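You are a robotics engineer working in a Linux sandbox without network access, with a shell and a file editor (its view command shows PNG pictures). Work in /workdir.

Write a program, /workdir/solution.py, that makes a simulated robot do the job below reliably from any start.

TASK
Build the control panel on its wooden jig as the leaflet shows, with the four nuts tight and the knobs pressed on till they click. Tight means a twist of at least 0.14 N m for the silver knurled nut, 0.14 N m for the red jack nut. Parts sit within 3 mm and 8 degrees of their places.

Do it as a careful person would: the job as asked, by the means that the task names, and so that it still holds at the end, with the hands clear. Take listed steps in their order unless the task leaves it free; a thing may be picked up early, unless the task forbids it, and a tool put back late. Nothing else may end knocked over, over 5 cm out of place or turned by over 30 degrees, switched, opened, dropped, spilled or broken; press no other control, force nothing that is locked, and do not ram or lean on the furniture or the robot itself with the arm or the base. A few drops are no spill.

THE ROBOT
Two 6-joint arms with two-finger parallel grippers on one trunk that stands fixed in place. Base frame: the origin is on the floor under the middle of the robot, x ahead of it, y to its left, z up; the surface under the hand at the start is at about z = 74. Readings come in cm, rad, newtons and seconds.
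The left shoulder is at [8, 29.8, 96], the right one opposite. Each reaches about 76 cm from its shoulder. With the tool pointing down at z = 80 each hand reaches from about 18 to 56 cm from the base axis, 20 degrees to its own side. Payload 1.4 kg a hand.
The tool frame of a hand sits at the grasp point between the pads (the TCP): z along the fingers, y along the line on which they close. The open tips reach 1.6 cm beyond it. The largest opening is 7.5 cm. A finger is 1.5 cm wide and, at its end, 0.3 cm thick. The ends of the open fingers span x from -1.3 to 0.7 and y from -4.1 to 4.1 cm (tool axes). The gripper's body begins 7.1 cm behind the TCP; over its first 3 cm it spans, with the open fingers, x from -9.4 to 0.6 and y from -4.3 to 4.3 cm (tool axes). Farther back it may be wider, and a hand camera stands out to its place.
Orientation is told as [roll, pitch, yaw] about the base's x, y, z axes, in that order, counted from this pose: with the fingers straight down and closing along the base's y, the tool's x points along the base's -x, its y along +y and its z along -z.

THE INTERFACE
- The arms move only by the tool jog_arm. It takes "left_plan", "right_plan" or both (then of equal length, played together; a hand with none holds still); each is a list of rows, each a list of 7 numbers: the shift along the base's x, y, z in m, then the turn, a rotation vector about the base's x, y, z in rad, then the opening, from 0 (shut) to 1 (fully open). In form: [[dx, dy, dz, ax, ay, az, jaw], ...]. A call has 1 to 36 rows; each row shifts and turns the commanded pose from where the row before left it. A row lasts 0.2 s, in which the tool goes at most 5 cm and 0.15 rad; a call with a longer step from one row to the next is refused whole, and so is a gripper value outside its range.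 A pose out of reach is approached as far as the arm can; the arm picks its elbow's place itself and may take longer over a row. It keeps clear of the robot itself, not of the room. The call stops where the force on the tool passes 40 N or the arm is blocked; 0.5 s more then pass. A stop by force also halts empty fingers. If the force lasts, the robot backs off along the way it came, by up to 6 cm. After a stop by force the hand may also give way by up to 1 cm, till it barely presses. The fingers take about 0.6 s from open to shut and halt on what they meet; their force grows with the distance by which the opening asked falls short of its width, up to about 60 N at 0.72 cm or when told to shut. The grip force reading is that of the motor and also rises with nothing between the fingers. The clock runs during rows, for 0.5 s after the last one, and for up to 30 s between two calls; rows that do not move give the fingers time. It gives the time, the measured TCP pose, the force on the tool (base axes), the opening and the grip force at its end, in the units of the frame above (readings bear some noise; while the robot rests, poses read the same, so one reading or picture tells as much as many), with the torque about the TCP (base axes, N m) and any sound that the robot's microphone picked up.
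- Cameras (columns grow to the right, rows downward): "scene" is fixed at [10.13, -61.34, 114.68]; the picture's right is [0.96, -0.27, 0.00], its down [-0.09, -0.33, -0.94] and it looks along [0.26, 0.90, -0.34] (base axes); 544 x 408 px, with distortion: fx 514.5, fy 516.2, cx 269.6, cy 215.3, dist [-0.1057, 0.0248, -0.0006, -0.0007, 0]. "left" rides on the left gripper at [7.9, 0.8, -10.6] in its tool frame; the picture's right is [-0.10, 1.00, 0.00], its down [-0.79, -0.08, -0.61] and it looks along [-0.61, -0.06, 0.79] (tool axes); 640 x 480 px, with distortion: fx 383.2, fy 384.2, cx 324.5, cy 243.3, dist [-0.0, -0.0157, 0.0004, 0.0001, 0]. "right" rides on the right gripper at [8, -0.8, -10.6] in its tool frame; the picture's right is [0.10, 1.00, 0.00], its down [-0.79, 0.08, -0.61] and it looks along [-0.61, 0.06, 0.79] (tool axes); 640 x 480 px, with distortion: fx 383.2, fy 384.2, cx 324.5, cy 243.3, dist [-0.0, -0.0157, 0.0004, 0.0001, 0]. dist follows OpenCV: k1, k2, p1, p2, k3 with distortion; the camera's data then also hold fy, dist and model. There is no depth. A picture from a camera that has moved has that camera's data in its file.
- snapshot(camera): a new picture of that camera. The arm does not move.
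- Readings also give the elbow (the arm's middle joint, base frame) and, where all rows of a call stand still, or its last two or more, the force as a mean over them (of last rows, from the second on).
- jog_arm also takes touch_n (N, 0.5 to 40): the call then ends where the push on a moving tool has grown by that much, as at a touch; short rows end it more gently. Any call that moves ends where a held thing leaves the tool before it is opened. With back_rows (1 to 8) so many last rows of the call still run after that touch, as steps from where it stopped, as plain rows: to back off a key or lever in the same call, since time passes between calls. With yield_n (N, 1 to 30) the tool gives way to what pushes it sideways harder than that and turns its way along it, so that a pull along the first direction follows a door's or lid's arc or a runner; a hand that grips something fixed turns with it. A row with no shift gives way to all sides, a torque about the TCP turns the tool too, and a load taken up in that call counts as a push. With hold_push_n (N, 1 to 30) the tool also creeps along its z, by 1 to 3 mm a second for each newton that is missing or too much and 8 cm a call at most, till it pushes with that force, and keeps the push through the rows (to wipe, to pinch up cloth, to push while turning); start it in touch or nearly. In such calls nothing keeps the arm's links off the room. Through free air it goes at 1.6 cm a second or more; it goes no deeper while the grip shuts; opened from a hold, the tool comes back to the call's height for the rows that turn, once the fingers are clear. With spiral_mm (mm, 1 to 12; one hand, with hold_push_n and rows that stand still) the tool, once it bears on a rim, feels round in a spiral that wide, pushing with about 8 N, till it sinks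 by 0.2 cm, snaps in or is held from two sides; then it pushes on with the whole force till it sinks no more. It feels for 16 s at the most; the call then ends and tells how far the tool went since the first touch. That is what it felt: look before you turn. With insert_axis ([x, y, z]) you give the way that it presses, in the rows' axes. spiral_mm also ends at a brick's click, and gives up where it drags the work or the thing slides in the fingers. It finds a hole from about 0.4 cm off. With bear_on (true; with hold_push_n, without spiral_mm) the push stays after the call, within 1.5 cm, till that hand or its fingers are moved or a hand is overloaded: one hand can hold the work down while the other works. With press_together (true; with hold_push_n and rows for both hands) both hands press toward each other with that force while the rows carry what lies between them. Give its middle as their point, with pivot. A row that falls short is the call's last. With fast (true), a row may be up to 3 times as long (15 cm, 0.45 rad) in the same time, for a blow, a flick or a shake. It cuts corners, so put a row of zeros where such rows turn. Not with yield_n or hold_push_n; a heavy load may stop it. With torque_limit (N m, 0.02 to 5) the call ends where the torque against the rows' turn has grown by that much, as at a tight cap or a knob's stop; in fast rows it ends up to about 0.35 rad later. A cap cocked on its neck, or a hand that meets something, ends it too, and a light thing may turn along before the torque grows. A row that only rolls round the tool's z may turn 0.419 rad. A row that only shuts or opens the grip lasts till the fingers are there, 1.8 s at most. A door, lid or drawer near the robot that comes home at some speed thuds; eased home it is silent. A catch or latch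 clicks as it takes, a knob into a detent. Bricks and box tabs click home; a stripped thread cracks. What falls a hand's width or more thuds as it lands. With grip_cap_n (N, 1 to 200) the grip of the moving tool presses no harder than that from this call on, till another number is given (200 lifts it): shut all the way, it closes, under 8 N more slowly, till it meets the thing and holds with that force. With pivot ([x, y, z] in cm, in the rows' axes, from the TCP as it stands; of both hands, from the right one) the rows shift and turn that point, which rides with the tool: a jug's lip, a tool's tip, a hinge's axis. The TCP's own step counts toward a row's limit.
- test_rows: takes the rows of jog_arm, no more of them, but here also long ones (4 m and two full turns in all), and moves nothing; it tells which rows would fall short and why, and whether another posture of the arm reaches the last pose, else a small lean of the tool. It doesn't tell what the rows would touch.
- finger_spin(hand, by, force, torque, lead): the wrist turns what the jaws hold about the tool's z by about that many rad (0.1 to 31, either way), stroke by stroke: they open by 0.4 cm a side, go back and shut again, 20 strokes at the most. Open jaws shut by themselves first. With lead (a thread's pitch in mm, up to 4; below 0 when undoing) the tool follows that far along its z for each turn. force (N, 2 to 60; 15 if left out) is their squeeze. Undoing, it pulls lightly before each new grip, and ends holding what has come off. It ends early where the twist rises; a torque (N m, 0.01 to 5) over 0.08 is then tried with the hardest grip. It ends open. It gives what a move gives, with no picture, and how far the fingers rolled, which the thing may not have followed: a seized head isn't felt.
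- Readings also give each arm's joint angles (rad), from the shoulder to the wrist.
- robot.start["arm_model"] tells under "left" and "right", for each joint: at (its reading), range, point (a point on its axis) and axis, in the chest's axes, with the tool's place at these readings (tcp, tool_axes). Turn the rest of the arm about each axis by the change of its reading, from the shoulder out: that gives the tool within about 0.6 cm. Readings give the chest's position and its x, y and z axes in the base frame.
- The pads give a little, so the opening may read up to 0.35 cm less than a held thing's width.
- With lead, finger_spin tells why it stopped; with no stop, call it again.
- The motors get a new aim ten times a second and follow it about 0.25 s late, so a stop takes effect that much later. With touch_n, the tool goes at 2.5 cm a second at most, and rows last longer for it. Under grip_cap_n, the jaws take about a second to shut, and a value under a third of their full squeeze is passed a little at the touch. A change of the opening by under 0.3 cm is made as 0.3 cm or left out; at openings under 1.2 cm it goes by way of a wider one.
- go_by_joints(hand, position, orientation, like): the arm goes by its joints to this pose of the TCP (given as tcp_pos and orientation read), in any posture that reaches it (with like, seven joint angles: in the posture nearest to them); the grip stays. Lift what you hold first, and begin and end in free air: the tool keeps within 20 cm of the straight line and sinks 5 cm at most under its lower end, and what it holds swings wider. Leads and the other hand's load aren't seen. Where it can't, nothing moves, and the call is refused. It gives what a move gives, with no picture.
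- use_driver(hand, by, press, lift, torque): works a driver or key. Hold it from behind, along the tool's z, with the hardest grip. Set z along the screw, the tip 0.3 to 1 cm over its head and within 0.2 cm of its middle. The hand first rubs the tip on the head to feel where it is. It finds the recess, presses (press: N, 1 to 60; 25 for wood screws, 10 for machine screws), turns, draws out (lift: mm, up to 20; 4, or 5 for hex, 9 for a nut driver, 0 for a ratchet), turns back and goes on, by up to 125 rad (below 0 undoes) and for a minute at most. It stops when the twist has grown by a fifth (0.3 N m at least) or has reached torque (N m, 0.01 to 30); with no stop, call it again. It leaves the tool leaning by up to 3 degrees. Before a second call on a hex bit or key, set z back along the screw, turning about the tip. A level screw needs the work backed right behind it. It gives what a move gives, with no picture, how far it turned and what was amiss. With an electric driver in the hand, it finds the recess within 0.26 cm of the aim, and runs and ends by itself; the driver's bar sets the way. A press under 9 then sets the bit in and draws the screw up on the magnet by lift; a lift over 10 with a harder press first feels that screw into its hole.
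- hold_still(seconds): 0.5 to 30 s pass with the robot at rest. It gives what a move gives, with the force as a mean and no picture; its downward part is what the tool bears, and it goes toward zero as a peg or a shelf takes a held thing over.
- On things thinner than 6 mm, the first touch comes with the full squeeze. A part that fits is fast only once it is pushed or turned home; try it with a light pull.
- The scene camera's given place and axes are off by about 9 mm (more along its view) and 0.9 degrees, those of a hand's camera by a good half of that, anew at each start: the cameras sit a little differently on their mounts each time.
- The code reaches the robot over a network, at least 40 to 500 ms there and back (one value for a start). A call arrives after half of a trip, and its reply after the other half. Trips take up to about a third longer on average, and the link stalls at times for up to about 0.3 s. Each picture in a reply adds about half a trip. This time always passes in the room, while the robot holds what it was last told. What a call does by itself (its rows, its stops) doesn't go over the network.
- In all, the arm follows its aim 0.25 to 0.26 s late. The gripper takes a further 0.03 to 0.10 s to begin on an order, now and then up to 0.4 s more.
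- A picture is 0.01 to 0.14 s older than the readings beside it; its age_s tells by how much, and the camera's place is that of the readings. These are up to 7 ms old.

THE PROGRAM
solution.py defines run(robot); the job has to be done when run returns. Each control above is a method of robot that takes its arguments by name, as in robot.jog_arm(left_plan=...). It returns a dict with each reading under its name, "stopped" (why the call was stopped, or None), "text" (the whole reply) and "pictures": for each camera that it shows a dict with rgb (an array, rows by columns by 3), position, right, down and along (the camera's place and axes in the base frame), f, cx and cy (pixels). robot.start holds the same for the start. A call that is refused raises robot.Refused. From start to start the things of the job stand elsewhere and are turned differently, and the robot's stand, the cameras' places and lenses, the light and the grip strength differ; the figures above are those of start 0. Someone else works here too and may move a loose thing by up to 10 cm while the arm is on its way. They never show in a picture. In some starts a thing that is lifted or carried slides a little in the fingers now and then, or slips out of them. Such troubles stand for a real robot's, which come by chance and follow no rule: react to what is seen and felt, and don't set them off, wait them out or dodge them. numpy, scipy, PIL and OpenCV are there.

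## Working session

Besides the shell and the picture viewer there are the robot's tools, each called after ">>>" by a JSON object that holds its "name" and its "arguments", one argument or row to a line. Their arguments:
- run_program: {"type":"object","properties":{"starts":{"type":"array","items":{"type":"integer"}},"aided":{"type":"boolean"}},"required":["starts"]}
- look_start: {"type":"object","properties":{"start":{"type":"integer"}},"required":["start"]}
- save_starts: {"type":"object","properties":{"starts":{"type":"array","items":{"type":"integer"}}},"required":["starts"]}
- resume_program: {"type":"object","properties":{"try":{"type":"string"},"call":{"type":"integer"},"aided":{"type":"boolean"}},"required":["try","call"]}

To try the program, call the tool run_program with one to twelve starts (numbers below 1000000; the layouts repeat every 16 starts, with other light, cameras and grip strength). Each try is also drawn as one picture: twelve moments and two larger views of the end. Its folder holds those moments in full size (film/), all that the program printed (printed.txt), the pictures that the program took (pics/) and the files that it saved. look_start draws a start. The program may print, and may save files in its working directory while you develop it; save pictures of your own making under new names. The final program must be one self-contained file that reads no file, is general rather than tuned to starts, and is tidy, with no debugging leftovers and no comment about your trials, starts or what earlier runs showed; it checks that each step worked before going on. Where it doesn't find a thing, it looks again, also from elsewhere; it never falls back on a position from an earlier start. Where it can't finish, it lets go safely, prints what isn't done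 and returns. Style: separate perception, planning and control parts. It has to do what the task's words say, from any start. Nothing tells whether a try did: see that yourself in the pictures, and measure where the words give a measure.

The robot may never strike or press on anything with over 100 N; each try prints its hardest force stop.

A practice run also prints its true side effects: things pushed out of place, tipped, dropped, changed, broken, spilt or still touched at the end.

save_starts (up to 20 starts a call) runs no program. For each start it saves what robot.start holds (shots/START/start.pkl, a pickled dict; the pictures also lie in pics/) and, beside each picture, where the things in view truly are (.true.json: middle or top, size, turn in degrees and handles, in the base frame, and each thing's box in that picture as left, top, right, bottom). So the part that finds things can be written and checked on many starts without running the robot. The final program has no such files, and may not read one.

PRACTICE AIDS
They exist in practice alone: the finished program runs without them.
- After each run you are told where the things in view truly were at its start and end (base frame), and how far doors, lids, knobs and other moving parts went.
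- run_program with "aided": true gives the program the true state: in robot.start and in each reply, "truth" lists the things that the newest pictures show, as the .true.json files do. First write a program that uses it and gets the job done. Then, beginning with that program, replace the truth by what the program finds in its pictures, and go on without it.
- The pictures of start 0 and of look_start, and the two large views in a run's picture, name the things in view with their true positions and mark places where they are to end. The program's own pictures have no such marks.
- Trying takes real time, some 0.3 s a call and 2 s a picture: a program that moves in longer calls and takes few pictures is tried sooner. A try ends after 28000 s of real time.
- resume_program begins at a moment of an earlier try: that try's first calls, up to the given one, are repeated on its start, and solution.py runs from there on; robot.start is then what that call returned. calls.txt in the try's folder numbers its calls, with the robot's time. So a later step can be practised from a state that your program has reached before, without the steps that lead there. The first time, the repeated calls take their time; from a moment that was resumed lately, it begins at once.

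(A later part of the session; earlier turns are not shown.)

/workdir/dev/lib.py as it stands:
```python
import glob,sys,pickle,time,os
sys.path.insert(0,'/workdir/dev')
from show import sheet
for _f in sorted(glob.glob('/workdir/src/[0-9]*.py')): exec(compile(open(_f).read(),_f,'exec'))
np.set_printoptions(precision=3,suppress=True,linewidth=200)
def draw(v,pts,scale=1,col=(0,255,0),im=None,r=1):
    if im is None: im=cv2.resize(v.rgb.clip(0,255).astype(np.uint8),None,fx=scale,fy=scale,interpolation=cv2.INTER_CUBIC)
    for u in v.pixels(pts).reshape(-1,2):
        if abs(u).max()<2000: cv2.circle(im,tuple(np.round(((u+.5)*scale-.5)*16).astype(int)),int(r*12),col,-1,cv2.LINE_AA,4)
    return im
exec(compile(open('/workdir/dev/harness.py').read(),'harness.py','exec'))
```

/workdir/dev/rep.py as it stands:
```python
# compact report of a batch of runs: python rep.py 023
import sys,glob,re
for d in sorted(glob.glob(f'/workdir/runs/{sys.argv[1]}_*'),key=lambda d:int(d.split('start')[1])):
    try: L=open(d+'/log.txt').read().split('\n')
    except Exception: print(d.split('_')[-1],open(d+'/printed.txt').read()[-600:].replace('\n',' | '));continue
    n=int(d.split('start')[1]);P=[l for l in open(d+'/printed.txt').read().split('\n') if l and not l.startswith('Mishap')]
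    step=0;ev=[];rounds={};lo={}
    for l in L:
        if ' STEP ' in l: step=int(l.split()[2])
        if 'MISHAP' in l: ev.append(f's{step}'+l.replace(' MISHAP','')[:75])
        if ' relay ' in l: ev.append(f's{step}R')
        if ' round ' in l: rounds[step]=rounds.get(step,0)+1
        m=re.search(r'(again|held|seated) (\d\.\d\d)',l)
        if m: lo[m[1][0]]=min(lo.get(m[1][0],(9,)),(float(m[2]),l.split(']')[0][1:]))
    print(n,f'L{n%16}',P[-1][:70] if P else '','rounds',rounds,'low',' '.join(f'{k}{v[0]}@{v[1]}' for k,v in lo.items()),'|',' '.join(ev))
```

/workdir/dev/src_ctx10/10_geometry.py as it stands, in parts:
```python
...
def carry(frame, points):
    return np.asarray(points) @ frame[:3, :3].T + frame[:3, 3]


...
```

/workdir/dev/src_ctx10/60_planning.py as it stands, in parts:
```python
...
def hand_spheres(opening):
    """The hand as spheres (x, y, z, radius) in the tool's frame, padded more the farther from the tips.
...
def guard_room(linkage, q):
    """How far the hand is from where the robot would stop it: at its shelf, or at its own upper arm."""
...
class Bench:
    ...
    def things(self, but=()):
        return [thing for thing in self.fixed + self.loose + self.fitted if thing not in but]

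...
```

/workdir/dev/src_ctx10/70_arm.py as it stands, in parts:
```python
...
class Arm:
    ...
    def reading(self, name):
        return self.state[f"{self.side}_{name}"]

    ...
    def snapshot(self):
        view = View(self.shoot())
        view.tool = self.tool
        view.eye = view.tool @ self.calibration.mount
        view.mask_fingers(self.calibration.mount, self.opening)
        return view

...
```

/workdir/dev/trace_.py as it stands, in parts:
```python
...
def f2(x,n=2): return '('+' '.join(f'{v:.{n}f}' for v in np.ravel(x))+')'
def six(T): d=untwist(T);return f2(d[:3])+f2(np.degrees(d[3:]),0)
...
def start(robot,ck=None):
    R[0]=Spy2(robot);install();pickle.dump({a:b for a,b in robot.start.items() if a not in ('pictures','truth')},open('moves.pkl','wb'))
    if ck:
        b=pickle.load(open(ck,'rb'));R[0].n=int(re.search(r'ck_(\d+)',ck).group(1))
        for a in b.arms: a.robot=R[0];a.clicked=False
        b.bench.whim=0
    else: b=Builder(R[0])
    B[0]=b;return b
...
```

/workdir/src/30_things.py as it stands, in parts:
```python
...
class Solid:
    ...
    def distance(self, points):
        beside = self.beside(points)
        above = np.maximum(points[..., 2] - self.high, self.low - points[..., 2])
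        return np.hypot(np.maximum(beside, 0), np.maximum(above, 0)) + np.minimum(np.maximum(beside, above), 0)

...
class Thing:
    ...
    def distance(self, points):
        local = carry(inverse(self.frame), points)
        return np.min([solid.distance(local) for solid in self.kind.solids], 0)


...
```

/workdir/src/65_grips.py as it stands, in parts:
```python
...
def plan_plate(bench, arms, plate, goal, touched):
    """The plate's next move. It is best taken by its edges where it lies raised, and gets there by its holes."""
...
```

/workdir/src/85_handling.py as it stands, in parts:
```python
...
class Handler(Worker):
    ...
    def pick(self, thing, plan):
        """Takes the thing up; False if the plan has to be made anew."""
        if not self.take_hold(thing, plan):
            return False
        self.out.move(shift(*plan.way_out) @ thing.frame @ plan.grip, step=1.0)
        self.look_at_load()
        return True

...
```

>>> {"name": "run_program", "arguments": {
  "starts": [481,483,484,486,488,489,490,491,493,494,495,480],
  "aided": true
}}

```text
start 481: the program ran to its end; ended at 1264 s after 645 calls; force stops 0; side effects: none; picture: runs/050_start481/film.png
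truly, at the start (base frame, cm): large volume potentiometer middle [28.6, 19.2, 75.8], turned -40.0 degrees; large volume potentiometer middle [47.6, 23.7, 75.8], turned 153.0 degrees; blue tone potentiometer middle [45.4, 4.2, 75.8], turned 82.0 degrees; black jack socket middle [48.5, 17.4, 75.0], turned 115.0 degrees; tapered control panel middle [27.1, 2.8, 75.1], turned -91.0 degrees; silver knurled nut middle [38.4, -9.8, 74.4], turned -130.0 degrees; silver knurled nut middle [43.5, -10.1, 74.4], turned 166.0 degrees; silver knurled nut middle [49.4, -16.5, 74.4], turned 10.0 degrees; red jack nut middle [52.6, 2.3, 74.4], turned 45.0 degrees; black skirted knob middle [47.2, -2.0, 74.9], turned 159.0 degrees; black skirted knob middle [41.2, 22.4, 74.9], turned -114.0 degrees; black skirted knob middle [50.1, 10.8, 74.9], turned 34.0 degrees; steel pole piece middle [32.0, -23.0, 75.8], turned -90.0 degrees; steel pole piece middle [36.0, -23.0, 75.8], turned -90.0 degrees; steel pole piece middle [40.0, -23.0, 75.8], turned -90.0 degrees; steel pole piece middle [32.0, -27.0, 75.8], turned -90.0 degrees
truly, at the end (base frame, cm): large volume potentiometer middle [38.4, 7.2, 77.7], turned -92.0 degrees; blue tone potentiometer middle [38.5, 2.8, 77.7], turned -93.0 degrees; black jack socket middle [38.4, -1.6, 76.9], turned -93.0 degrees; tapered control panel middle [39.0, 4.9, 77.4], turned -89.0 degrees; silver knurled nut middle [39.0, 2.7, 77.9], turned 13.0 degrees; red jack nut middle [39.1, -1.7, 77.9], turned 35.0 degrees; black skirted knob middle [38.9, 11.6, 79.4], turned -81.0 degrees; black skirted knob middle [38.9, 7.1, 79.4], turned -135.0 degrees; black skirted knob middle [39.0, 2.7, 79.4], turned 24.0 degrees; green pickup base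 middle [26.3, -40.5, 76.2], turned -90.0 degrees; steel pole piece middle [32.0, -27.0, 75.8], turned -90.0 degrees; steel pole piece middle [36.0, -27.0, 75.8], turned -90.0 degrees; short spreader middle [41.0, 50.8, 76.4], turned 0.0 degrees; grey bar magnet middle [27.5, -56.5, 74.4], turned -90.0 degrees; grey bar magnet middle [32.5, -56.5, 74.4], turned -90.0 degrees; steel pole piece middle [40.0, -27.0, 75.8], turned -90.0 degrees
done 645

start 483: the program ran to its end; ended at 1502 s after 761 calls; force stops 0; side effects: none; picture: runs/050_start483/film.png
truly, at the start (base frame, cm): large volume potentiometer middle [52.7, 6.1, 75.8], turned 16.0 degrees; large volume potentiometer middle [33.6, 7.1, 75.8], turned -55.0 degrees; blue tone potentiometer middle [58.9, -7.8, 75.8], turned 53.0 degrees; black jack socket middle [47.4, -23.5, 75.0], turned -172.0 degrees; tapered control panel middle [35.9, -14.7, 74.7], turned -85.0 degrees; silver knurled nut middle [28.7, 0.8, 74.4], turned -7.0 degrees; silver knurled nut middle [27.8, -22.6, 74.4], turned 11.0 degrees; silver knurled nut middle [52.3, -6.4, 74.4], turned -44.0 degrees; red jack nut middle [33.8, -1.7, 74.4], turned -20.0 degrees; black skirted knob middle [51.3, -1.2, 74.9], turned -22.0 degrees; black skirted knob middle [28.1, -27.9, 74.9], turned -126.0 degrees; black skirted knob middle [47.7, -30.2, 74.9], turned -158.0 degrees; steel pole piece middle [37.0, -38.0, 75.8], turned -90.0 degrees; steel pole piece middle [41.0, -38.0, 75.8], turned -90.0 degrees; steel pole piece middle [45.0, -38.0, 75.8], turned -90.0 degrees; steel pole piece middle [37.0, -42.0, 75.8], turned -90.0 degrees
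truly, at the end (base frame, cm): large volume potentiometer middle [43.4, -7.8, 77.7], turned -92.0 degrees; large volume potentiometer middle [43.4, -3.4, 77.7], turned -92.0 degrees; blue tone potentiometer middle [43.5, -12.2, 77.7], turned -93.0 degrees; black jack socket middle [43.4, -16.6, 76.9], turned -93.0 degrees; tapered control panel middle [44.0, -10.1, 77.4], turned -90.0 degrees; silver knurled nut middle [44.0, -7.8, 77.9], turned -32.0 degrees; silver knurled nut middle [44.0, -12.3, 77.9], turned 12.0 degrees; silver knurled nut middle [44.0, -3.4, 77.9], turned -21.0 degrees; red jack nut middle [44.1, -16.7, 77.9], turned -38.0 degrees; black skirted knob middle [44.0, -7.8, 79.4], turned -33.0 degrees; black skirted knob middle [44.0, -3.4, 79.4], turned 154.0 degrees; black skirted knob middle [44.0, -12.3, 79.4], turned -129.0 degrees; steel pole piece middle [37.0, -42.0, 75.8], turned -90.0 degrees; steel pole piece middle [37.0, -38.0, 75.8], turned -90.0 degrees; steel pole piece middle [41.0, -42.0, 75.8], turned -90.0 degrees; steel pole piece middle [41.0, -38.0, 75.8], turned -90.0 degrees
Mishap: the volume potentiometer is no longer where it was
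Mishap: stopped in row 3 (right hand): the held thing left the tool; the commanded pose is now the measured one
done 761

start 484: the program ran to its end; ended at 1471 s after 667 calls; force stops 0; side effects: none; picture: runs/050_start484/film.png
truly, at the start (base frame, cm): large volume potentiometer middle [54.8, 8.5, 75.8], turned 37.0 degrees; large volume potentiometer middle [53.0, -2.3, 75.8], turned 115.0 degrees; blue tone potentiometer middle [26.1, 12.2, 75.8], turned 53.0 degrees; black jack socket middle [46.3, 8.0, 75.0], turned 94.0 degrees; tapered control panel middle [27.0, -5.0, 75.1], turned -90.0 degrees; silver knurled nut middle [26.6, -29.3, 74.4], turned -9.0 degrees; silver knurled nut middle [37.4, 8.3, 74.4], turned 117.0 degrees; silver knurled nut middle [33.0, -13.0, 74.4], turned 169.0 degrees; red jack nut middle [26.3, -17.1, 74.4], turned 23.0 degrees; black skirted knob middle [48.4, -12.2, 74.9], turned -22.0 degrees; black skirted knob middle [45.6, -17.7, 74.9], turned -170.0 degrees; black skirted knob middle [32.7, -4.6, 74.9], turned 137.0 degrees; short spreader middle [41.0, 40.8, 76.4], turned 0.0 degrees; steel pole piece middle [32.0, -33.0, 75.8], turned -90.0 degrees; steel pole piece middle [36.0, -33.0, 75.8], turned -90.0 degrees; steel pole piece middle [40.0, -33.0, 75.8], turned -90.0 degrees
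truly, at the end (base frame, cm): large volume potentiometer middle [38.4, 1.6, 77.7], turned -92.0 degrees; blue tone potentiometer middle [38.5, -7.2, 77.7], turned -92.0 degrees; black jack socket middle [38.4, -11.6, 76.9], turned -93.0 degrees; tapered control panel middle [39.0, -5.0, 77.4], turned -90.0 degrees; silver knurled nut middle [38.9, 1.5, 77.9], turned 122.0 degrees; silver knurled nut middle [39.0, -7.3, 77.9], turned -161.0 degrees; red jack nut middle [39.0, -11.7, 77.9], turned 19.0 degrees; black skirted knob middle [39.0, -2.9, 79.4], turned -1.0 degrees; black skirted knob middle [38.9, 1.5, 79.4], turned -150.0 degrees; black skirted knob middle [39.0, -7.3, 79.4], turned 168.0 degrees; steel pole piece middle [32.0, -37.0, 75.8], turned -90.0 degrees; green pickup base middle [26.3, -50.5, 76.2], turned -90.0 degrees; steel pole piece middle [32.0, -33.0, 75.8], turned -90.0 degrees; steel pole piece middle [36.0, -37.0, 75.8], turned -90.0 degrees; short spreader middle [41.0, 40.8, 76.4], turned 0.0 degrees; steel pole piece middle [36.0, -33.0, 75.8], turned -90.0 degrees
done 667

start 486: the program ran to its end; ended at 1764 s after 758 calls; force stops 0; side effects: none; picture: runs/050_start486/film.png
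truly, at the start (base frame, cm): large volume potentiometer middle [59.1, 9.4, 75.8], turned 139.0 degrees; large volume potentiometer middle [35.9, 20.3, 75.8], turned -171.0 degrees; blue tone potentiometer middle [60.1, -4.4, 75.8], turned -53.0 degrees; black jack socket middle [48.4, 12.0, 75.0], turned 140.0 degrees; tapered control panel middle [37.0, 0.0, 75.1], turned -90.0 degrees; silver knurled nut middle [42.0, -9.6, 74.4], turned -102.0 degrees; silver knurled nut middle [33.1, -4.0, 74.4], turned 34.0 degrees; silver knurled nut middle [41.5, -21.7, 74.4], turned -137.0 degrees; red jack nut middle [53.5, 8.6, 74.4], turned -150.0 degrees; black skirted knob middle [54.3, -4.3, 74.9], turned -75.0 degrees; black skirted knob middle [40.8, -14.9, 74.9], turned 73.0 degrees; black skirted knob middle [56.4, -13.5, 74.9], turned -35.0 degrees; steel pole piece middle [42.0, -28.0, 75.8], turned -90.0 degrees; steel pole piece middle [46.0, -28.0, 75.8], turned -90.0 degrees; steel pole piece middle [42.0, -32.0, 75.8], turned -90.0 degrees; steel pole piece middle [50.0, -28.0, 75.8], turned -90.0 degrees
truly, at the end (base frame, cm): large volume potentiometer middle [48.4, 2.2, 77.7], turned -92.0 degrees; large volume potentiometer middle [48.4, 6.6, 77.7], turned -91.0 degrees; blue tone potentiometer middle [48.4, -2.2, 77.7], turned -92.0 degrees; black jack socket middle [48.3, -6.6, 76.9], turned -93.0 degrees; tapered control panel middle [49.0, -0.1, 77.4], turned -90.0 degrees; silver knurled nut middle [48.9, 6.6, 77.9], turned -125.0 degrees; silver knurled nut middle [49.0, 2.2, 77.9], turned 27.0 degrees; silver knurled nut middle [48.9, -2.3, 77.9], turned -100.0 degrees; red jack nut middle [49.0, -6.7, 77.9], turned 165.0 degrees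; black skirted knob middle [49.0, 2.2, 79.4], turned -35.0 degrees; black skirted knob middle [48.9, 6.6, 79.4], turned 91.0 degrees; black skirted knob middle [48.9, -2.3, 79.4], turned -26.0 degrees; green pickup base middle [36.3, -45.5, 76.2], turned -90.0 degrees; steel pole piece middle [42.0, -32.0, 75.8], turned -90.0 degrees; steel pole piece middle [42.0, -28.0, 75.8], turned -90.0 degrees; steel pole piece middle [46.0, -32.0, 75.8], turned -90.0 degrees
Mishap: the red nut is no longer where it was
done 758

start 488: the program ran to its end; ended at 1456 s after 689 calls; force stops 0; side effects: none; picture: runs/050_start488/film.png
truly, at the start (base frame, cm): large volume potentiometer middle [43.5, 8.6, 75.8], turned 128.0 degrees; large volume potentiometer middle [51.1, 0.6, 75.8], turned -91.0 degrees; blue tone potentiometer middle [51.4, -8.5, 75.8], turned 172.0 degrees; black jack socket middle [35.6, 3.1, 75.0], turned -85.0 degrees; tapered control panel middle [28.5, -9.0, 74.8], turned -82.0 degrees; silver knurled nut middle [39.7, -20.5, 74.4], turned -70.0 degrees; silver knurled nut middle [56.8, -20.6, 74.4], turned 145.0 degrees; silver knurled nut middle [32.1, -31.2, 74.4], turned 98.0 degrees; red jack nut middle [35.6, -14.0, 74.4], turned 154.0 degrees; black skirted knob middle [37.8, -8.2, 74.9], turned -171.0 degrees; black skirted knob middle [57.3, -13.9, 74.9], turned 172.0 degrees; black skirted knob middle [48.0, -27.3, 74.9], turned 163.0 degrees; steel pole piece middle [37.0, -33.0, 75.8], turned -90.0 degrees; steel pole piece middle [41.0, -33.0, 75.8], turned -90.0 degrees; steel pole piece middle [45.0, -33.0, 75.8], turned -90.0 degrees; steel pole piece middle [37.0, -37.0, 75.8], turned -90.0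 degrees
truly, at the end (base frame, cm): large volume potentiometer middle [43.3, 1.6, 77.7], turned -91.0 degrees; large volume potentiometer middle [43.4, -2.8, 77.7], turned -92.0 degrees; blue tone potentiometer middle [43.5, -7.2, 77.7], turned -93.0 degrees; black jack socket middle [43.4, -11.6, 76.9], turned -93.0 degrees; tapered control panel middle [44.0, -5.0, 77.4], turned -90.0 degrees; silver knurled nut middle [43.9, 1.6, 77.9], turned -32.0 degrees; silver knurled nut middle [44.1, -7.2, 77.9], turned 161.0 degrees; red jack nut middle [44.1, -11.7, 77.9], turned -172.0 degrees; black skirted knob middle [44.1, -7.2, 79.4], turned -141.0 degrees; green pickup base middle [31.3, -50.5, 76.2], turned -90.0 degrees; steel pole piece middle [37.0, -37.0, 75.8], turned -90.0 degrees; steel pole piece middle [37.0, -33.0, 75.8], turned -90.0 degrees; steel pole piece middle [41.0, -37.0, 75.8], turned -90.0 degrees; steel pole piece middle [41.0, -33.0, 75.8], turned -90.0 degrees; short spreader middle [46.0, 40.8, 76.4], turned 0.0 degrees; steel pole piece middle [45.0, -37.0, 75.8], turned -90.0 degrees
Mishap: stopped in row 5 (right hand): the held thing left the tool; the commanded pose is now the measured one
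done 689

start 489: the program ran to its end; ended at 1373 s after 665 calls; force stops 0; side effects: none; picture: runs/050_start489/film.png
truly, at the start (base frame, cm): large volume potentiometer middle [50.8, -2.0, 75.8], turned -89.0 degrees; large volume potentiometer middle [40.4, 12.7, 75.8], turned 138.0 degrees; blue tone potentiometer middle [28.2, 14.3, 75.8], turned 147.0 degrees; black jack socket middle [45.5, 9.3, 75.0], turned -20.0 degrees; tapered control panel middle [27.2, -1.5, 75.1], turned -92.0 degrees; silver knurled nut middle [38.9, -20.2, 74.4], turned 52.0 degrees; silver knurled nut middle [22.3, -25.6, 74.4], turned 153.0 degrees; silver knurled nut middle [44.0, -1.5, 74.4], turned -7.0 degrees; red jack nut middle [34.1, -16.5, 74.4], turned -115.0 degrees; black skirted knob middle [52.8, 4.8, 74.9], turned 130.0 degrees; black skirted knob middle [45.2, -25.7, 74.9], turned -68.0 degrees; black skirted knob middle [44.2, -17.2, 74.9], turned -105.0 degrees; steel pole piece middle [32.0, -33.0, 75.8], turned -90.0 degrees; steel pole piece middle [36.0, -33.0, 75.8], turned -90.0 degrees; steel pole piece middle [40.0, -33.0, 75.8], turned -90.0 degrees; steel pole piece middle [32.0, -37.0, 75.8], turned -90.0 degrees
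truly, at the end (base frame, cm): large volume potentiometer middle [38.4, 1.6, 77.7], turned -92.0 degrees; large volume potentiometer middle [38.4, -2.8, 77.7], turned -92.0 degrees; blue tone potentiometer middle [38.5, -7.2, 77.7], turned -93.0 degrees; black jack socket middle [38.4, -11.6, 76.9], turned -93.0 degrees; tapered control panel middle [39.0, -5.1, 77.4], turned -89.0 degrees; silver knurled nut middle [39.0, -7.3, 77.9], turned 114.0 degrees; silver knurled nut middle [39.0, -2.8, 77.9], turned 55.0 degrees; red jack nut middle [39.1, -11.7, 77.9], turned 12.0 degrees; black skirted knob middle [39.0, -2.8, 79.4], turned 110.0 degrees; black skirted knob middle [38.9, 1.6, 79.4], turned -28.0 degrees; black skirted knob middle [39.0, -7.3, 79.4], turned -105.0 degrees; steel pole piece middle [32.0, -37.0, 75.8], turned -90.0 degrees; green pickup base middle [26.3, -50.5, 76.2], turned -90.0 degrees; steel pole piece middle [32.0, -33.0, 75.8], turned -90.0 degrees; steel pole piece middle [36.0, -37.0, 75.8], turned -90.0 degrees; short spreader middle [41.0, 40.8, 76.4], turned 0.0 degrees
done 665

start 490: the program ran to its end; ended at 1454 s after 664 calls; force stops 0; side effects: none; picture: runs/050_start490/film.png
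truly, at the start (base frame, cm): large volume potentiometer middle [44.6, 15.1, 75.8], turned -34.0 degrees; large volume potentiometer middle [55.8, 25.8, 75.8], turned 110.0 degrees; blue tone potentiometer middle [53.2, 17.9, 75.8], turned -6.0 degrees; black jack socket middle [41.8, 25.0, 75.0], turned 50.0 degrees; tapered control panel middle [27.0, 10.0, 75.1], turned -90.0 degrees; silver knurled nut middle [43.4, -3.1, 74.4], turned 57.0 degrees; silver knurled nut middle [43.9, 6.5, 74.4], turned -2.0 degrees; silver knurled nut middle [28.2, -6.7, 74.4], turned -105.0 degrees; red jack nut middle [22.6, 24.0, 74.4], turned -167.0 degrees; black skirted knob middle [23.8, -2.4, 74.9], turned -163.0 degrees; black skirted knob middle [41.8, -8.2, 74.9], turned 113.0 degrees; black skirted knob middle [50.0, -10.7, 74.9], turned 132.0 degrees; steel pole piece middle [32.0, -18.0, 75.8], turned -90.0 degrees; steel pole piece middle [36.0, -18.0, 75.8], turned -90.0 degrees; steel pole piece middle [32.0, -22.0, 75.8], turned -90.0 degrees; steel pole piece middle [40.0, -18.0, 75.8], turned -90.0 degrees
truly, at the end (base frame, cm): large volume potentiometer middle [38.4, 16.6, 77.7], turned -92.0 degrees; large volume potentiometer middle [38.4, 12.2, 77.7], turned -92.0 degrees; blue tone potentiometer middle [38.4, 7.8, 77.7], turned -92.0 degrees; black jack socket middle [38.4, 3.4, 76.9], turned -93.0 degrees; tapered control panel middle [39.0, 10.0, 77.4], turned -89.0 degrees; silver knurled nut middle [39.0, 12.1, 77.9], turned -168.0 degrees; silver knurled nut middle [39.0, 7.7, 77.9], turned -60.0 degrees; red jack nut middle [39.1, 3.3, 77.9], turned -179.0 degrees; black skirted knob middle [38.9, 16.5, 79.4], turned -123.0 degrees;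 black skirted knob middle [39.0, 7.7, 79.4], turned 22.0 degrees; black skirted knob middle [39.0, 12.1, 79.4], turned 162.0 degrees; green pickup base middle [26.3, -35.5, 76.2], turned -90.0 degrees; grey bar magnet middle [27.5, -51.5, 74.4], turned -90.0 degrees; grey bar magnet middle [32.5, -51.5, 74.4], turned -90.0 degrees; wound coil middle [39.0, -52.0, 74.7], turned -90.0 degrees; short spreader middle [41.0, 55.8, 76.4], turned 0.0 degrees
done 664

start 491: the program ran to its end; ended at 1564 s after 705 calls; force stops 0; side effects: none; picture: runs/050_start491/film.png
truly, at the start (base frame, cm): large volume potentiometer middle [45.3, 1.7, 75.8], turned -101.0 degrees; large volume potentiometer middle [27.7, 5.2, 75.8], turned 166.0 degrees; blue tone potentiometer middle [35.4, 2.3, 75.8], turned 124.0 degrees; black jack socket middle [37.2, 7.7, 75.0], turned -98.0 degrees; tapered control panel middle [24.6, -10.2, 75.1], turned -94.0 degrees; silver knurled nut middle [42.2, -22.6, 74.4], turned -146.0 degrees; silver knurled nut middle [41.5, -12.4, 74.4], turned -39.0 degrees; red jack nut middle [25.5, -16.9, 74.4], turned 146.0 degrees; black skirted knob middle [34.3, -28.6, 74.9], turned 142.0 degrees; black skirted knob middle [24.0, -24.6, 74.9], turned -109.0 degrees; black skirted knob middle [44.1, -32.5, 74.9], turned -117.0 degrees; steel pole piece middle [31.0, -38.0, 75.8], turned -90.0 degrees; steel pole piece middle [27.0, -38.0, 75.8], turned -90.0 degrees; steel pole piece middle [35.0, -38.0, 75.8], turned -90.0 degrees; steel pole piece middle [39.0, -38.0, 75.8], turned -90.0 degrees; steel pole piece middle [31.0, -42.0, 75.8], turned -90.0 degrees
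truly, at the end (base frame, cm): large volume potentiometer middle [33.4, -7.8, 77.7], turned -92.0 degrees; large volume potentiometer middle [33.3, -3.4, 77.7], turned -90.0 degrees; blue tone potentiometer middle [33.4, -12.2, 77.7], turned -92.0 degrees; black jack socket middle [33.3, -16.6, 76.9], turned -93.0 degrees; tapered control panel middle [33.9, -10.1, 77.4], turned -89.0 degrees; silver knurled nut middle [33.9, -3.4, 77.9], turned -101.0 degrees; silver knurled nut middle [33.9, -7.8, 77.9], turned -17.0 degrees; silver knurled nut middle [34.0, -12.2, 77.9], turned 40.0 degrees; red jack nut middle [34.0, -16.7, 77.9], turned 79.0 degrees; black skirted knob middle [34.0, -12.2, 79.4], turned 162.0 degrees; black skirted knob middle [33.9, -3.4, 79.4], turned -139.0 degrees; black skirted knob middle [33.9, -7.8, 79.4], turned -98.0 degrees; steel pole piece middle [27.0, -42.0, 75.8], turned -90.0 degrees; steel pole piece middle [27.0, -38.0, 75.8], turned -90.0 degrees; steel pole piece middle [31.0, -42.0, 75.8], turned -90.0 degrees; steel pole piece middle [31.0, -38.0, 75.8], turned -90.0 degrees
Mishap: no red nut is to be seen
done 705

start 493: the program ran to its end; ended at 1439 s after 709 calls; force stops 0; side effects: none; picture: runs/050_start493/film.png
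truly, at the start (base frame, cm): large volume potentiometer middle [33.1, 21.5, 75.8], turned 35.0 degrees; large volume potentiometer middle [54.9, 4.4, 75.8], turned -112.0 degrees; blue tone potentiometer middle [59.7, -1.3, 75.8], turned 114.0 degrees; black jack socket middle [63.5, 10.5, 75.0], turned 139.0 degrees; tapered control panel middle [36.1, 6.5, 75.1], turned -94.0 degrees; silver knurled nut middle [43.0, 3.9, 74.4], turned -21.0 degrees; silver knurled nut middle [49.2, -14.2, 74.4], turned -3.0 degrees; silver knurled nut middle [45.1, -8.2, 74.4], turned 15.0 degrees; red jack nut middle [55.8, 13.5, 74.4], turned 47.0 degrees; black skirted knob middle [52.5, 18.5, 74.9], turned 94.0 degrees; black skirted knob middle [52.8, 23.5, 74.9], turned 26.0 degrees; black skirted knob middle [62.9, -10.4, 74.9], turned 72.0 degrees; steel pole piece middle [42.0, -23.0, 75.8], turned -90.0 degrees; steel pole piece middle [46.0, -23.0, 75.8], turned -90.0 degrees; steel pole piece middle [42.0, -27.0, 75.8], turned -90.0 degrees; steel pole piece middle [46.0, -27.0, 75.8], turned -90.0 degrees
truly, at the end (base frame, cm): large volume potentiometer middle [48.4, 11.6, 77.7], turned -92.0 degrees; large volume potentiometer middle [48.4, 7.2, 77.7], turned -92.0 degrees; blue tone potentiometer middle [48.4, 2.8, 77.7], turned -93.0 degrees; black jack socket middle [48.4, -1.6, 76.9], turned -93.0 degrees; tapered control panel middle [49.0, 5.0, 77.4], turned -89.0 degrees; silver knurled nut middle [49.0, 2.7, 77.9], turned -41.0 degrees; silver knurled nut middle [49.0, 7.1, 77.9], turned 18.0 degrees; red jack nut middle [49.0, -1.7, 77.9], turned 31.0 degrees; black skirted knob middle [48.9, 11.6, 79.4], turned 84.0 degrees; black skirted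 knob middle [49.0, 7.1, 79.4], turned 4.0 degrees; black skirted knob middle [49.0, 2.7, 79.4], turned 93.0 degrees; green pickup base middle [36.3, -40.5, 76.2], turned -90.0 degrees; grey bar magnet middle [37.5, -56.5, 74.4], turned -90.0 degrees; steel pole piece middle [42.0, -27.0, 75.8], turned -90.0 degrees; grey bar magnet middle [42.5, -56.5, 74.4], turned -90.0 degrees; short spreader middle [51.0, 50.8, 76.4], turned 0.0 degrees
done 709

start 494: the program ran to its end; ended at 1505 s after 784 calls; force stops 0; side effects: none; picture: runs/050_start494/film.png
truly, at the start (base frame, cm): large volume potentiometer middle [46.2, -12.0, 75.8], turned -165.0 degrees; large volume potentiometer middle [46.5, 13.7, 75.8], turned -71.0 degrees; blue tone potentiometer middle [59.0, 12.2, 75.8], turned 49.0 degrees; black jack socket middle [46.3, 20.8, 75.0], turned 140.0 degrees; tapered control panel middle [38.7, 1.9, 75.1], turned -89.0 degrees; silver knurled nut middle [30.6, 14.0, 74.4], turned -124.0 degrees; silver knurled nut middle [45.5, -22.4, 74.4], turned 152.0 degrees; red jack nut middle [38.9, -20.9, 74.4], turned 152.0 degrees; black skirted knob middle [59.6, -15.3, 74.9], turned 85.0 degrees; black skirted knob middle [50.9, -18.3, 74.9], turned -12.0 degrees; black skirted knob middle [40.1, 15.2, 74.9], turned -40.0 degrees; steel pole piece middle [42.0, -28.0, 75.8], turned -90.0 degrees; steel pole piece middle [46.0, -28.0, 75.8], turned -90.0 degrees; steel pole piece middle [42.0, -32.0, 75.8], turned -90.0 degrees; steel pole piece middle [50.0, -28.0, 75.8], turned -90.0 degrees; steel pole piece middle [46.0, -32.0, 75.8], turned -90.0 degrees
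truly, at the end (base frame, cm): blue tone potentiometer middle [48.5, -2.2, 77.7], turned -92.0 degrees; black jack socket middle [48.3, -6.6, 76.9], turned -93.0 degrees; tapered control panel middle [49.0, -0.1, 77.4], turned -90.0 degrees; silver knurled nut middle [49.0, -2.2, 77.9], turned 97.0 degrees; silver knurled nut middle [49.0, 2.2, 77.9], turned -158.0 degrees; red jack nut middle [49.0, -6.7, 77.9], turned 171.0 degrees; black skirted knob middle [49.0, 2.2, 79.4], turned 105.0 degrees; black skirted knob middle [49.0, -2.2, 79.4], turned -2.0 degrees; black skirted knob middle [49.0, 6.6, 79.4], turned -140.0 degrees; green pickup base middle [36.3, -45.5, 76.2], turned -90.0 degrees; steel pole piece middle [42.0, -32.0, 75.8], turned -90.0 degrees; steel pole piece middle [42.0, -28.0, 75.8], turned -90.0 degrees; steel pole piece middle [46.0, -32.0, 75.8], turned -90.0 degrees; short spreader middle [51.0, 45.8, 76.4], turned 0.0 degrees; grey bar magnet middle [37.5, -61.5, 74.4], turned -90.0 degrees; steel pole piece middle [46.0, -28.0, 75.8], turned -90.0 degrees
Mishap: stopped in row 5 (left hand): the held thing left the tool; the commanded pose is now the measured one
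done 784

start 495: the program ran to its end; ended at 1794 s after 789 calls; force stops 0; side effects: none; picture: runs/050_start495/film.png
truly, at the start (base frame, cm): large volume potentiometer middle [26.6, 16.2, 75.8], turned 27.0 degrees; large volume potentiometer middle [34.8, 18.0, 75.8], turned -22.0 degrees; blue tone potentiometer middle [18.9, 24.6, 75.8], turned 140.0 degrees; black jack socket middle [45.4, 13.2, 75.0], turned 140.0 degrees; tapered control panel middle [18.9, 11.7, 74.9], turned -80.0 degrees; silver knurled nut middle [35.0, -13.1, 74.4], turned -174.0 degrees; silver knurled nut middle [27.3, 0.0, 74.4], turned 28.0 degrees; silver knurled nut middle [27.1, 9.8, 74.4], turned 132.0 degrees; red jack nut middle [39.9, 9.7, 74.4], turned 133.0 degrees; black skirted knob middle [44.0, -10.5, 74.9], turned -76.0 degrees; black skirted knob middle [41.7, -3.7, 74.9], turned 47.0 degrees; black skirted knob middle [32.1, -7.7, 74.9], turned -84.0 degrees; steel pole piece middle [31.0, -23.0, 75.8], turned -90.0 degrees; steel pole piece middle [35.0, -23.0, 75.8], turned -90.0 degrees; steel pole piece middle [27.0, -23.0, 75.8], turned -90.0 degrees; steel pole piece middle [39.0, -23.0, 75.8], turned -90.0 degrees
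truly, at the end (base frame, cm): large volume potentiometer middle [33.4, 7.2, 77.7], turned -92.0 degrees; large volume potentiometer middle [33.3, 11.6, 77.7], turned -92.0 degrees; blue tone potentiometer middle [33.5, 2.8, 77.7], turned -92.0 degrees; black jack socket middle [33.4, -1.6, 76.9], turned -93.0 degrees; tapered control panel middle [34.0, 4.9, 77.4], turned -89.0 degrees; silver knurled nut middle [34.0, 7.1, 77.9], turned 170.0 degrees; silver knurled nut middle [34.1, 2.7, 77.9], turned 15.0 degrees; red jack nut middle [34.1, -1.7, 77.9], turned 131.0 degrees; black skirted knob middle [34.1, 2.7, 79.4], turned -76.0 degrees; black skirted knob middle [34.0, 7.1, 79.4], turned 67.0 degrees; black skirted knob middle [33.9, 11.6, 79.4], turned -44.0 degrees; green pickup base middle [21.3, -40.5, 76.2], turned -90.0 degrees; short spreader middle [36.0, 50.8, 76.4], turned 0.0 degrees; steel pole piece middle [27.0, -27.0, 75.8], turned -90.0 degrees; steel pole piece middle [31.0, -27.0, 75.8], turned -90.0 degrees; grey bar magnet middle [27.5, -56.5, 74.4], turned -90.0 degrees
Mishap: the fingers missed the plate
Mishap: the plate doesn't sit in the fingers as it should
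done 789

start 480: the program ran to its end; ended at 1630 s after 729 calls; force stops 0; side effects: none; picture: runs/050_start480/film.png
truly, at the start (base frame, cm): large volume potentiometer middle [27.7, 30.6, 75.8], turned -83.0 degrees; large volume potentiometer middle [32.5, 23.9, 75.8], turned -105.0 degrees; blue tone potentiometer middle [38.5, 29.6, 75.8], turned 72.0 degrees; black jack socket middle [41.3, 18.3, 75.0], turned 94.0 degrees; tapered control panel middle [25.3, 2.1, 74.8], turned -86.0 degrees; silver knurled nut middle [44.9, 7.7, 74.4], turned -10.0 degrees; silver knurled nut middle [32.4, -7.6, 74.4], turned -179.0 degrees; silver knurled nut middle [19.3, -3.0, 74.4], turned 29.0 degrees; red jack nut middle [42.7, -10.7, 74.4], turned -179.0 degrees; black skirted knob middle [44.6, 12.7, 74.9], turned 166.0 degrees; black skirted knob middle [23.5, 23.9, 74.9], turned -32.0 degrees; black skirted knob middle [47.7, 26.2, 74.9], turned -9.0 degrees; steel pole piece middle [27.0, -18.0, 75.8], turned -90.0 degrees; steel pole piece middle [31.0, -18.0, 75.8], turned -90.0 degrees; steel pole piece middle [35.0, -18.0, 75.8], turned -90.0 degrees; steel pole piece middle [39.0, -18.0, 75.8], turned -90.0 degrees
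truly, at the end (base frame, cm): large volume potentiometer middle [33.4, 12.2, 77.7], turned -92.0 degrees; large volume potentiometer middle [33.3, 16.6, 77.7], turned -92.0 degrees; blue tone potentiometer middle [33.4, 7.8, 77.7], turned -92.0 degrees; black jack socket middle [33.4, 3.4, 76.9], turned -93.0 degrees; tapered control panel middle [34.0, 10.0, 77.4], turned -89.0 degrees; silver knurled nut middle [33.9, 16.6, 77.9], turned -9.0 degrees; silver knurled nut middle [34.0, 12.2, 77.9], turned -136.0 degrees; silver knurled nut middle [34.0, 7.8, 77.9], turned -122.0 degrees; red jack nut middle [34.0, 3.4, 77.9], turned -140.0 degrees; black skirted knob middle [33.9, 16.6, 79.4], turned 155.0 degrees; black skirted knob middle [34.0, 7.8, 79.4], turned -2.0 degrees; black skirted knob middle [34.0, 12.2, 79.4], turned 41.0 degrees; green pickup base middle [21.3, -35.5, 76.2], turned -90.0 degrees; grey bar magnet middle [27.5, -51.5, 74.4], turned -90.0 degrees; grey bar magnet middle [22.5, -51.5, 74.4], turned -90.0 degrees; wound coil middle [34.0, -52.0, 74.7], turned -90.0 degrees
Mishap: stopped in row 3 (right hand): the held thing left the tool; the commanded pose is now the measured one
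done 729
```

```bash
cd /workdir && grep -A14 -m1 "relay plate" runs/050_start495/log.txt | cut -c1-130; grep -v seated runs/050_start495/log.txt | grep -A12 "survey pla(-1[56]" | cut -c1-130|head -16; echo; grep "survey\|MISHAP" runs/050_start491/log.txt | cut -c1-220;  python dev/rep.py 050 | cut -c1-200 | head -30
```

```text
[166] relay plate (-14.3 6.7 -1.4) left cost 2.9 yaw 10 tilt -22 out(1.7 0.6 4.5)
[168]  again 0.90 (0.06 -0.03 -0.09) jig 1 err(-0.0 -0.0 -0.0)1
[172]  down (-0.20 -0.09 0.24) F(2 1 8) M-0.04 o4.16
[173]  shut F(1 -0 4) M-0.04 o0.02
[174]  shut F(0 -0 4) M-0.02 o0.02
[179]  down (-0.30 -0.07 0.22) F(3 1 11) M-0.06 o4.12
[180]  shut F(0 0 -0) M0.02 o0.00
[181]  shut F(0 0 -0) M-0.02 o0.00
[182] MISHAP the fingers missed the plate
[190]  seated 0.91 (0.00 -0.05 0.24)(0 -0 0) jig 1 err(-0.1 -0.0 0.2)0
[190]  seated 0.90 (0.02 -0.01 0.01)(0 -0 -0) jig 1 err(-0.1 -0.0 0.0)-0
[190]  seated 0.83 (-0.00 -0.04 0.07)(1 -0 0) jig 1 err(-0.1 -0.0 0.1)0
[190]  seated 0.88 (-0.00 -0.05 0.19)(0 -0 0) jig 1 err(0.0 0.1 0.2)0
[190]  seated 0.93 (0.02 -0.09 0.11)(1 0 -1) jig 1 err(0.0 0.0 0.1)-1
[190]  seated 0.86 (0.03 -0.04 -0.03)(0 -0 0) jig 1 err(0.0 0.1 -0.0)0
[224] survey pla(-16 7) sil(-6 -5) sil(-6 5) sil(2 -18) red(7 5) kno(-1 -13) kno(9 -9) kno(11 -16) missing
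[224] relay plate (-16.0 7.2 -2.3) right cost 4.9 yaw 12 tilt -18 out(0.0 0.0 4.5)
[227]  again 0.13 (-0.07 -0.01 -0.00) jig 0 err(-0.1 0.0 -0.0)0
[230]  again 0.87 (-0.13 0.06 -0.04) jig 0 err(-0.2 0.1 -0.0)1
[234]  down (-0.03 -0.10 0.05) F(1 1 3) M0.05 o4.09
[235]  shut F(0 -1 4) M0.00 o3.30
[237]  held 0.20/0.00 (0.13 -0.00 0.01)(1 -0 0) jig 0 (0.00 0.00 0.00) err(-0.1 0.1 0.1)0
[237] MISHAP the plate doesn't sit in the fingers as it should
[238]  put down (-11.2 0.0 -1.3)lean 0 tilt 18
[240]  held 0.88/0.00 (0.13 -0.00 0.03)(1 1 -0) jig 0 (0.00 0.00 0.00) err(-0.1 0.1 0.0)-0
[242]  down (-0.08 0.01 0.04) F(1 1 1) M-0.02 o3.32
[286] survey pla(-11 0) sil(2 -18) red(7 5) sil(-6 -5) sil(-6 5) kno(-1 -13) kno(9 -9) kno(11 -16) missing
[286] relay plate (-11.4 0.0 -1.3) right cost 2.3 yaw -0 tilt -17 out(0.0 0.0 4.5)

[93] survey pla(-8 -0) sil(9 -13) sil(8 -2) sil(-16 16) kno(11 -22) kno(-9 -15) kno(1 -19) jac(5 18) vol(-6 15) ton(2 12) vol(13 12) missing red
[526] MISHAP no red nut is to be seen
[558] survey kno(-9 -15) red(-8 -7) kno(11 -23) kno(1 -19) missing
480 L0 done 729 rounds {} low a0.78@665 h0.55@370 s0.19@177 | s4R s4[159] stopped in row 3 (right hand): the held thing left the tool; the comm s4R s4R s7R
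481 L1 done 645 rounds {} low a0.73@177 h0.7@184 s0.65@387 | 
483 L3 done 761 rounds {11: 1} low a0.0@100 h0.66@419 s0.2@108 | s1[102] the volume potentiometer is no longer where it was s2R s4R s4[220] stopped in row 3 (right hand): the held thing left the tool;
484 L4 done 667 rounds {11: 1} low a0.78@180 h0.67@418 s0.72@285 | s7R
486 L6 done 758 rounds {9: 1, 10: 1} low a0.0@562 h0.68@606 s0.07@569 | s1R s3R s8R s8[564] the red nut is no longer where it was
488 L8 done 689 rounds {} low a0.7@447 h0.58@453 s0.17@178 | s4R s4[165] stopped in row 5 (right hand): the held thing left the tool; the comm
489 L9 done 665 rounds {4: 1} low a0.78@586 h0.74@411 s0.73@135 | 
490 L10 done 664 rounds {9: 2} low a0.78@397 h0.6@307 s0.7@395 | s1R
491 L11 done 705 rounds {} low a0.73@426 h0.52@433 s0.09@529 | s7R s8[526] no red nut is to be seen
493 L13 done 709 rounds {9: 1, 10: 1} low a0.74@316 h0.58@227 s0.71@534 | s2R s3R s7R
494 L14 done 784 rounds {} low a0.78@478 h0.52@126 s0.46@424 | s2R s3R s6[418] stopped in row 5 (left hand): the held thing left the tool; the comma s7R
495 L15 done 789 rounds {} low a0.13@227 h0.2@237 s0.17@196 | s2R s4R s4[182] the fingers missed the plate s4R s4[237] the plate doesn't sit in the fingers as it should s4R
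```

```bash
cd /workdir && cat > solution.py <<'EOF'
import sys; sys.path.insert(0,'/workdir/dev')
import trace_ as T
from trace_ import *
def run(robot):
    b=T.start(robot,'/workdir/runs/050_start495/ck_166.pkl'); b.arms[0].state.update(robot.start)
    a=b.arms[0]
    print(f2(a.force),a.reading('wrist_torque'))
    for c in ('left','scene'):
        p=robot.snapshot(camera=c)['pictures'][c]
        cv2.imwrite(f'shot_{c}.png',p['rgb'][...,::-1])
    plate=[t for t in b.bench.loose if t.kind is PLATE][0]
    print(six(a.tool),six(plate.frame),f2(guard_room(a.linkage,a.q[None])))
    sp=hand_spheres(a.opening);pts=carry(a.tool,sp[:,:3])
    for t in b.bench.things()+[b.bench.shelf]:
        d=t.distance(pts)-sp[:,3]
        if d.min()<1.5: print(t.kind.name,f2(d.min()),f2(sp[d.argmin()]),f2(pts[d.argmin()]))
    print([ (t['name'],t['centre']) for t in robot.start['truth'] if 'panel' in t['name']])
EOF
```

```text
(no output)
```

>>> {"name": "resume_program", "arguments": {
  "try": "050_start495",
  "call": 172,
  "aided": true
}}

```text
start 495: the program ran to its end; ended at 357 s after 2 calls; force stops 0; side effects: cp plate is still touched; picture: runs/051_start495/film.png
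truly, at the start (base frame, cm): large volume potentiometer middle [26.6, 16.2, 75.8], turned 27.0 degrees; large volume potentiometer middle [34.8, 18.0, 75.8], turned -22.0 degrees; blue tone potentiometer middle [18.9, 24.6, 75.8], turned 140.0 degrees; black jack socket middle [45.4, 13.2, 75.0], turned 140.0 degrees; tapered control panel middle [18.9, 11.7, 74.9], turned -80.0 degrees; silver knurled nut middle [35.0, -13.1, 74.4], turned -174.0 degrees; silver knurled nut middle [27.3, 0.0, 74.4], turned 28.0 degrees; silver knurled nut middle [27.1, 9.8, 74.4], turned 132.0 degrees; red jack nut middle [39.9, 9.7, 74.4], turned 133.0 degrees; black skirted knob middle [44.0, -10.5, 74.9], turned -76.0 degrees; black skirted knob middle [41.7, -3.7, 74.9], turned 47.0 degrees; black skirted knob middle [32.1, -7.7, 74.9], turned -84.0 degrees; steel pole piece middle [31.0, -23.0, 75.8], turned -90.0 degrees; steel pole piece middle [35.0, -23.0, 75.8], turned -90.0 degrees; steel pole piece middle [27.0, -23.0, 75.8], turned -90.0 degrees; steel pole piece middle [39.0, -23.0, 75.8], turned -90.0 degrees
truly, at the end (base frame, cm): large volume potentiometer middle [33.4, 7.1, 77.7], turned -90.0 degrees; large volume potentiometer middle [33.5, 11.6, 77.7], turned -90.0 degrees; blue tone potentiometer middle [33.4, 2.9, 77.7], turned -90.0 degrees; black jack socket middle [33.3, -1.6, 76.9], turned -92.0 degrees; tapered control panel middle [18.4, 11.5, 74.9], turned -79.0 degrees; silver knurled nut middle [35.0, -13.1, 74.4], turned -174.0 degrees; silver knurled nut middle [27.3, 0.0, 74.4], turned 28.0 degrees; silver knurled nut middle [27.1, 9.8, 74.4], turned 132.0 degrees; red jack nut middle [39.9, 9.7, 74.4], turned 133.0 degrees; black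 skirted knob middle [44.0, -10.5, 74.9], turned -76.0 degrees; black skirted knob middle [41.7, -3.7, 74.9], turned 47.0 degrees; black skirted knob middle [32.1, -7.7, 74.9], turned -84.0 degrees; green pickup base middle [21.3, -40.5, 76.2], turned -90.0 degrees; steel pole piece middle [27.0, -27.0, 75.8], turned -90.0 degrees; steel pole piece middle [31.0, -27.0, 75.8], turned -90.0 degrees; grey bar magnet middle [27.5, -56.5, 74.4], turned -90.0 degrees
(2.30 2.40 8.00) [0.06, -0.07, -0.05]
(-14.30 6.72 0.15)(13 -156 10) (-14.29 6.71 -1.44)(-4 -6 11) (0.18)
plate rest (0.40) (-0.92 -2.08 1.15 0.02) (-13.53 4.62 -1.08)
plate (-0.10) (-0.52 2.35 1.60 0.00) (-14.87 8.84 -1.72)
[('tapered control panel', [18.5, 11.5, 74.9])]
```

```bash
cd /workdir && python -c "
import cv2,numpy as np
a=cv2.imread('runs/051_start495/shot_left.png');b=cv2.imread('runs/051_start495/shot_scene.png')
b=cv2.resize(b[130:330,130:400],(648,480),interpolation=cv2.INTER_CUBIC)
cv2.imwrite('v/x.png',np.hstack([a,b]))"
```

```text
(no output)
```

View /workdir/v/x.png

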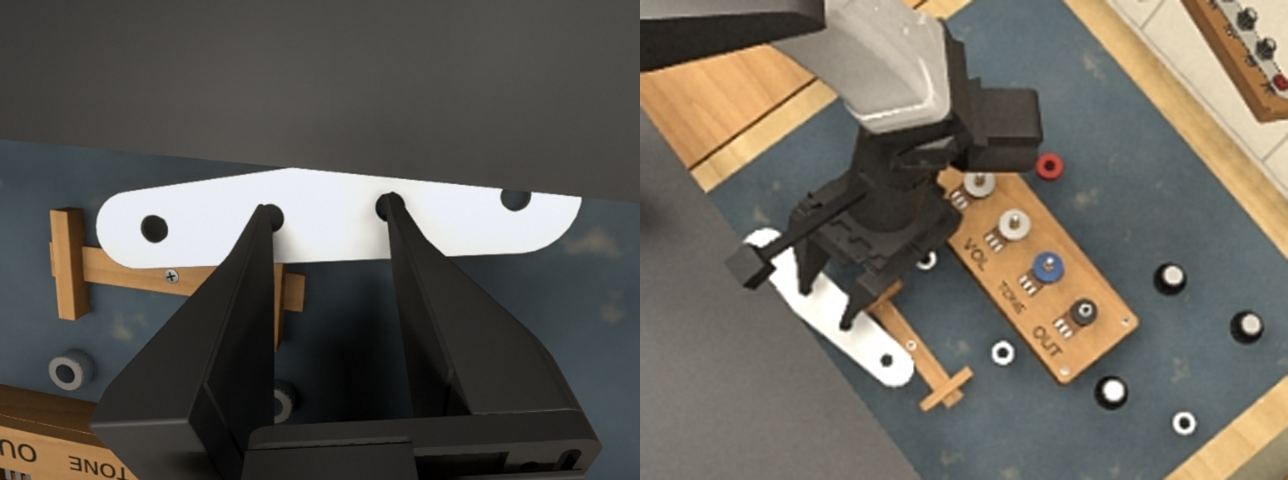

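```bash
cd /workdir && cat > dev/sol_try15.py <<'EOF'
import sys; sys.path.insert(0,'/workdir/dev')
import trace_ as T
from trace_ import *
def run(robot):
    ck={357:'050_start495/ck_166'}.get(0,'050_start495/ck_166' if robot.start['time']<365 else '048_start479/ck_175')
    b=T.start(robot,f'/workdir/runs/{ck}.pkl'); b.arms[0].state.update(robot.start)
    plate=[t for t in b.bench.loose if t.kind is PLATE][0]
    for _ in range(3):
        p=plan_plate(b.bench,b.arms,plate,PLATE_SEAT,[b.bench.jig]);p.grips.depths=(0.0,0.15,0.35)
        try:
            if b.pick(plate,p): break
        except Mishap as m: print(m);break
    print(open('log.txt').read())
EOF
cp dev/sol_try15.py solution.py; grep "^166 " runs/050_start495/calls.txt
```

```text
166 342.6 s snapshot
```

>>> {"name": "resume_program", "arguments": {
  "try": "050_start495",
  "call": 166,
  "aided": true
}}

```text
start 495: the program ran to its end; ended at 357 s after 7 calls; force stops 0; side effects: cp plate is still touched; picture: runs/052_start495/film.png
truly, at the start (base frame, cm): large volume potentiometer middle [26.6, 16.2, 75.8], turned 27.0 degrees; large volume potentiometer middle [34.8, 18.0, 75.8], turned -22.0 degrees; blue tone potentiometer middle [18.9, 24.6, 75.8], turned 140.0 degrees; black jack socket middle [45.4, 13.2, 75.0], turned 140.0 degrees; tapered control panel middle [18.9, 11.7, 74.9], turned -80.0 degrees; silver knurled nut middle [35.0, -13.1, 74.4], turned -174.0 degrees; silver knurled nut middle [27.3, 0.0, 74.4], turned 28.0 degrees; silver knurled nut middle [27.1, 9.8, 74.4], turned 132.0 degrees; red jack nut middle [39.9, 9.7, 74.4], turned 133.0 degrees; black skirted knob middle [44.0, -10.5, 74.9], turned -76.0 degrees; black skirted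 knob middle [41.7, -3.7, 74.9], turned 47.0 degrees; black skirted knob middle [32.1, -7.7, 74.9], turned -84.0 degrees; steel pole piece middle [31.0, -23.0, 75.8], turned -90.0 degrees; steel pole piece middle [35.0, -23.0, 75.8], turned -90.0 degrees; steel pole piece middle [27.0, -23.0, 75.8], turned -90.0 degrees; steel pole piece middle [39.0, -23.0, 75.8], turned -90.0 degrees
truly, at the end (base frame, cm): large volume potentiometer middle [33.4, 7.1, 77.7], turned -90.0 degrees; large volume potentiometer middle [33.5, 11.6, 77.7], turned -90.0 degrees; blue tone potentiometer middle [33.4, 2.9, 77.7], turned -90.0 degrees; black jack socket middle [33.3, -1.6, 76.9], turned -92.0 degrees; tapered control panel middle [20.8, 12.1, 79.1], turned -80.0 degrees; silver knurled nut middle [35.0, -13.1, 74.4], turned -174.0 degrees; silver knurled nut middle [27.3, 0.0, 74.4], turned 28.0 degrees; silver knurled nut middle [27.1, 9.8, 74.4], turned 132.0 degrees; red jack nut middle [39.9, 9.7, 74.4], turned 133.0 degrees; black skirted knob middle [44.0, -10.5, 74.9], turned -76.0 degrees; black skirted knob middle [41.7, -3.7, 74.9], turned 47.0 degrees; black skirted knob middle [32.1, -7.7, 74.9], turned -84.0 degrees; green pickup base middle [21.3, -40.5, 76.2], turned -90.0 degrees; steel pole piece middle [27.0, -27.0, 75.8], turned -90.0 degrees; steel pole piece middle [31.0, -27.0, 75.8], turned -90.0 degrees; grey bar magnet middle [27.5, -56.5, 74.4], turned -90.0 degrees
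[166] relay plate (-14.3 6.7 -1.4) left cost 2.9 yaw 10 tilt -22 out(1.7 0.6 4.5)
[168]  again 0.89 (0.05 -0.01 -0.07) jig 1 err(-0.0 0.0 -0.0)1
[170]  down (-0.12 0.06 0.01) F(0 1 3) M0.01 o4.16
[171]  shut F(0 0 2) M0.03 o3.32
[173]  held 0.91/0.00 (0.01 0.01 -0.03)(-0 1 0) jig 1 (0.02 0.01 0.01) err(0.1 0.1 -0.0)0
```

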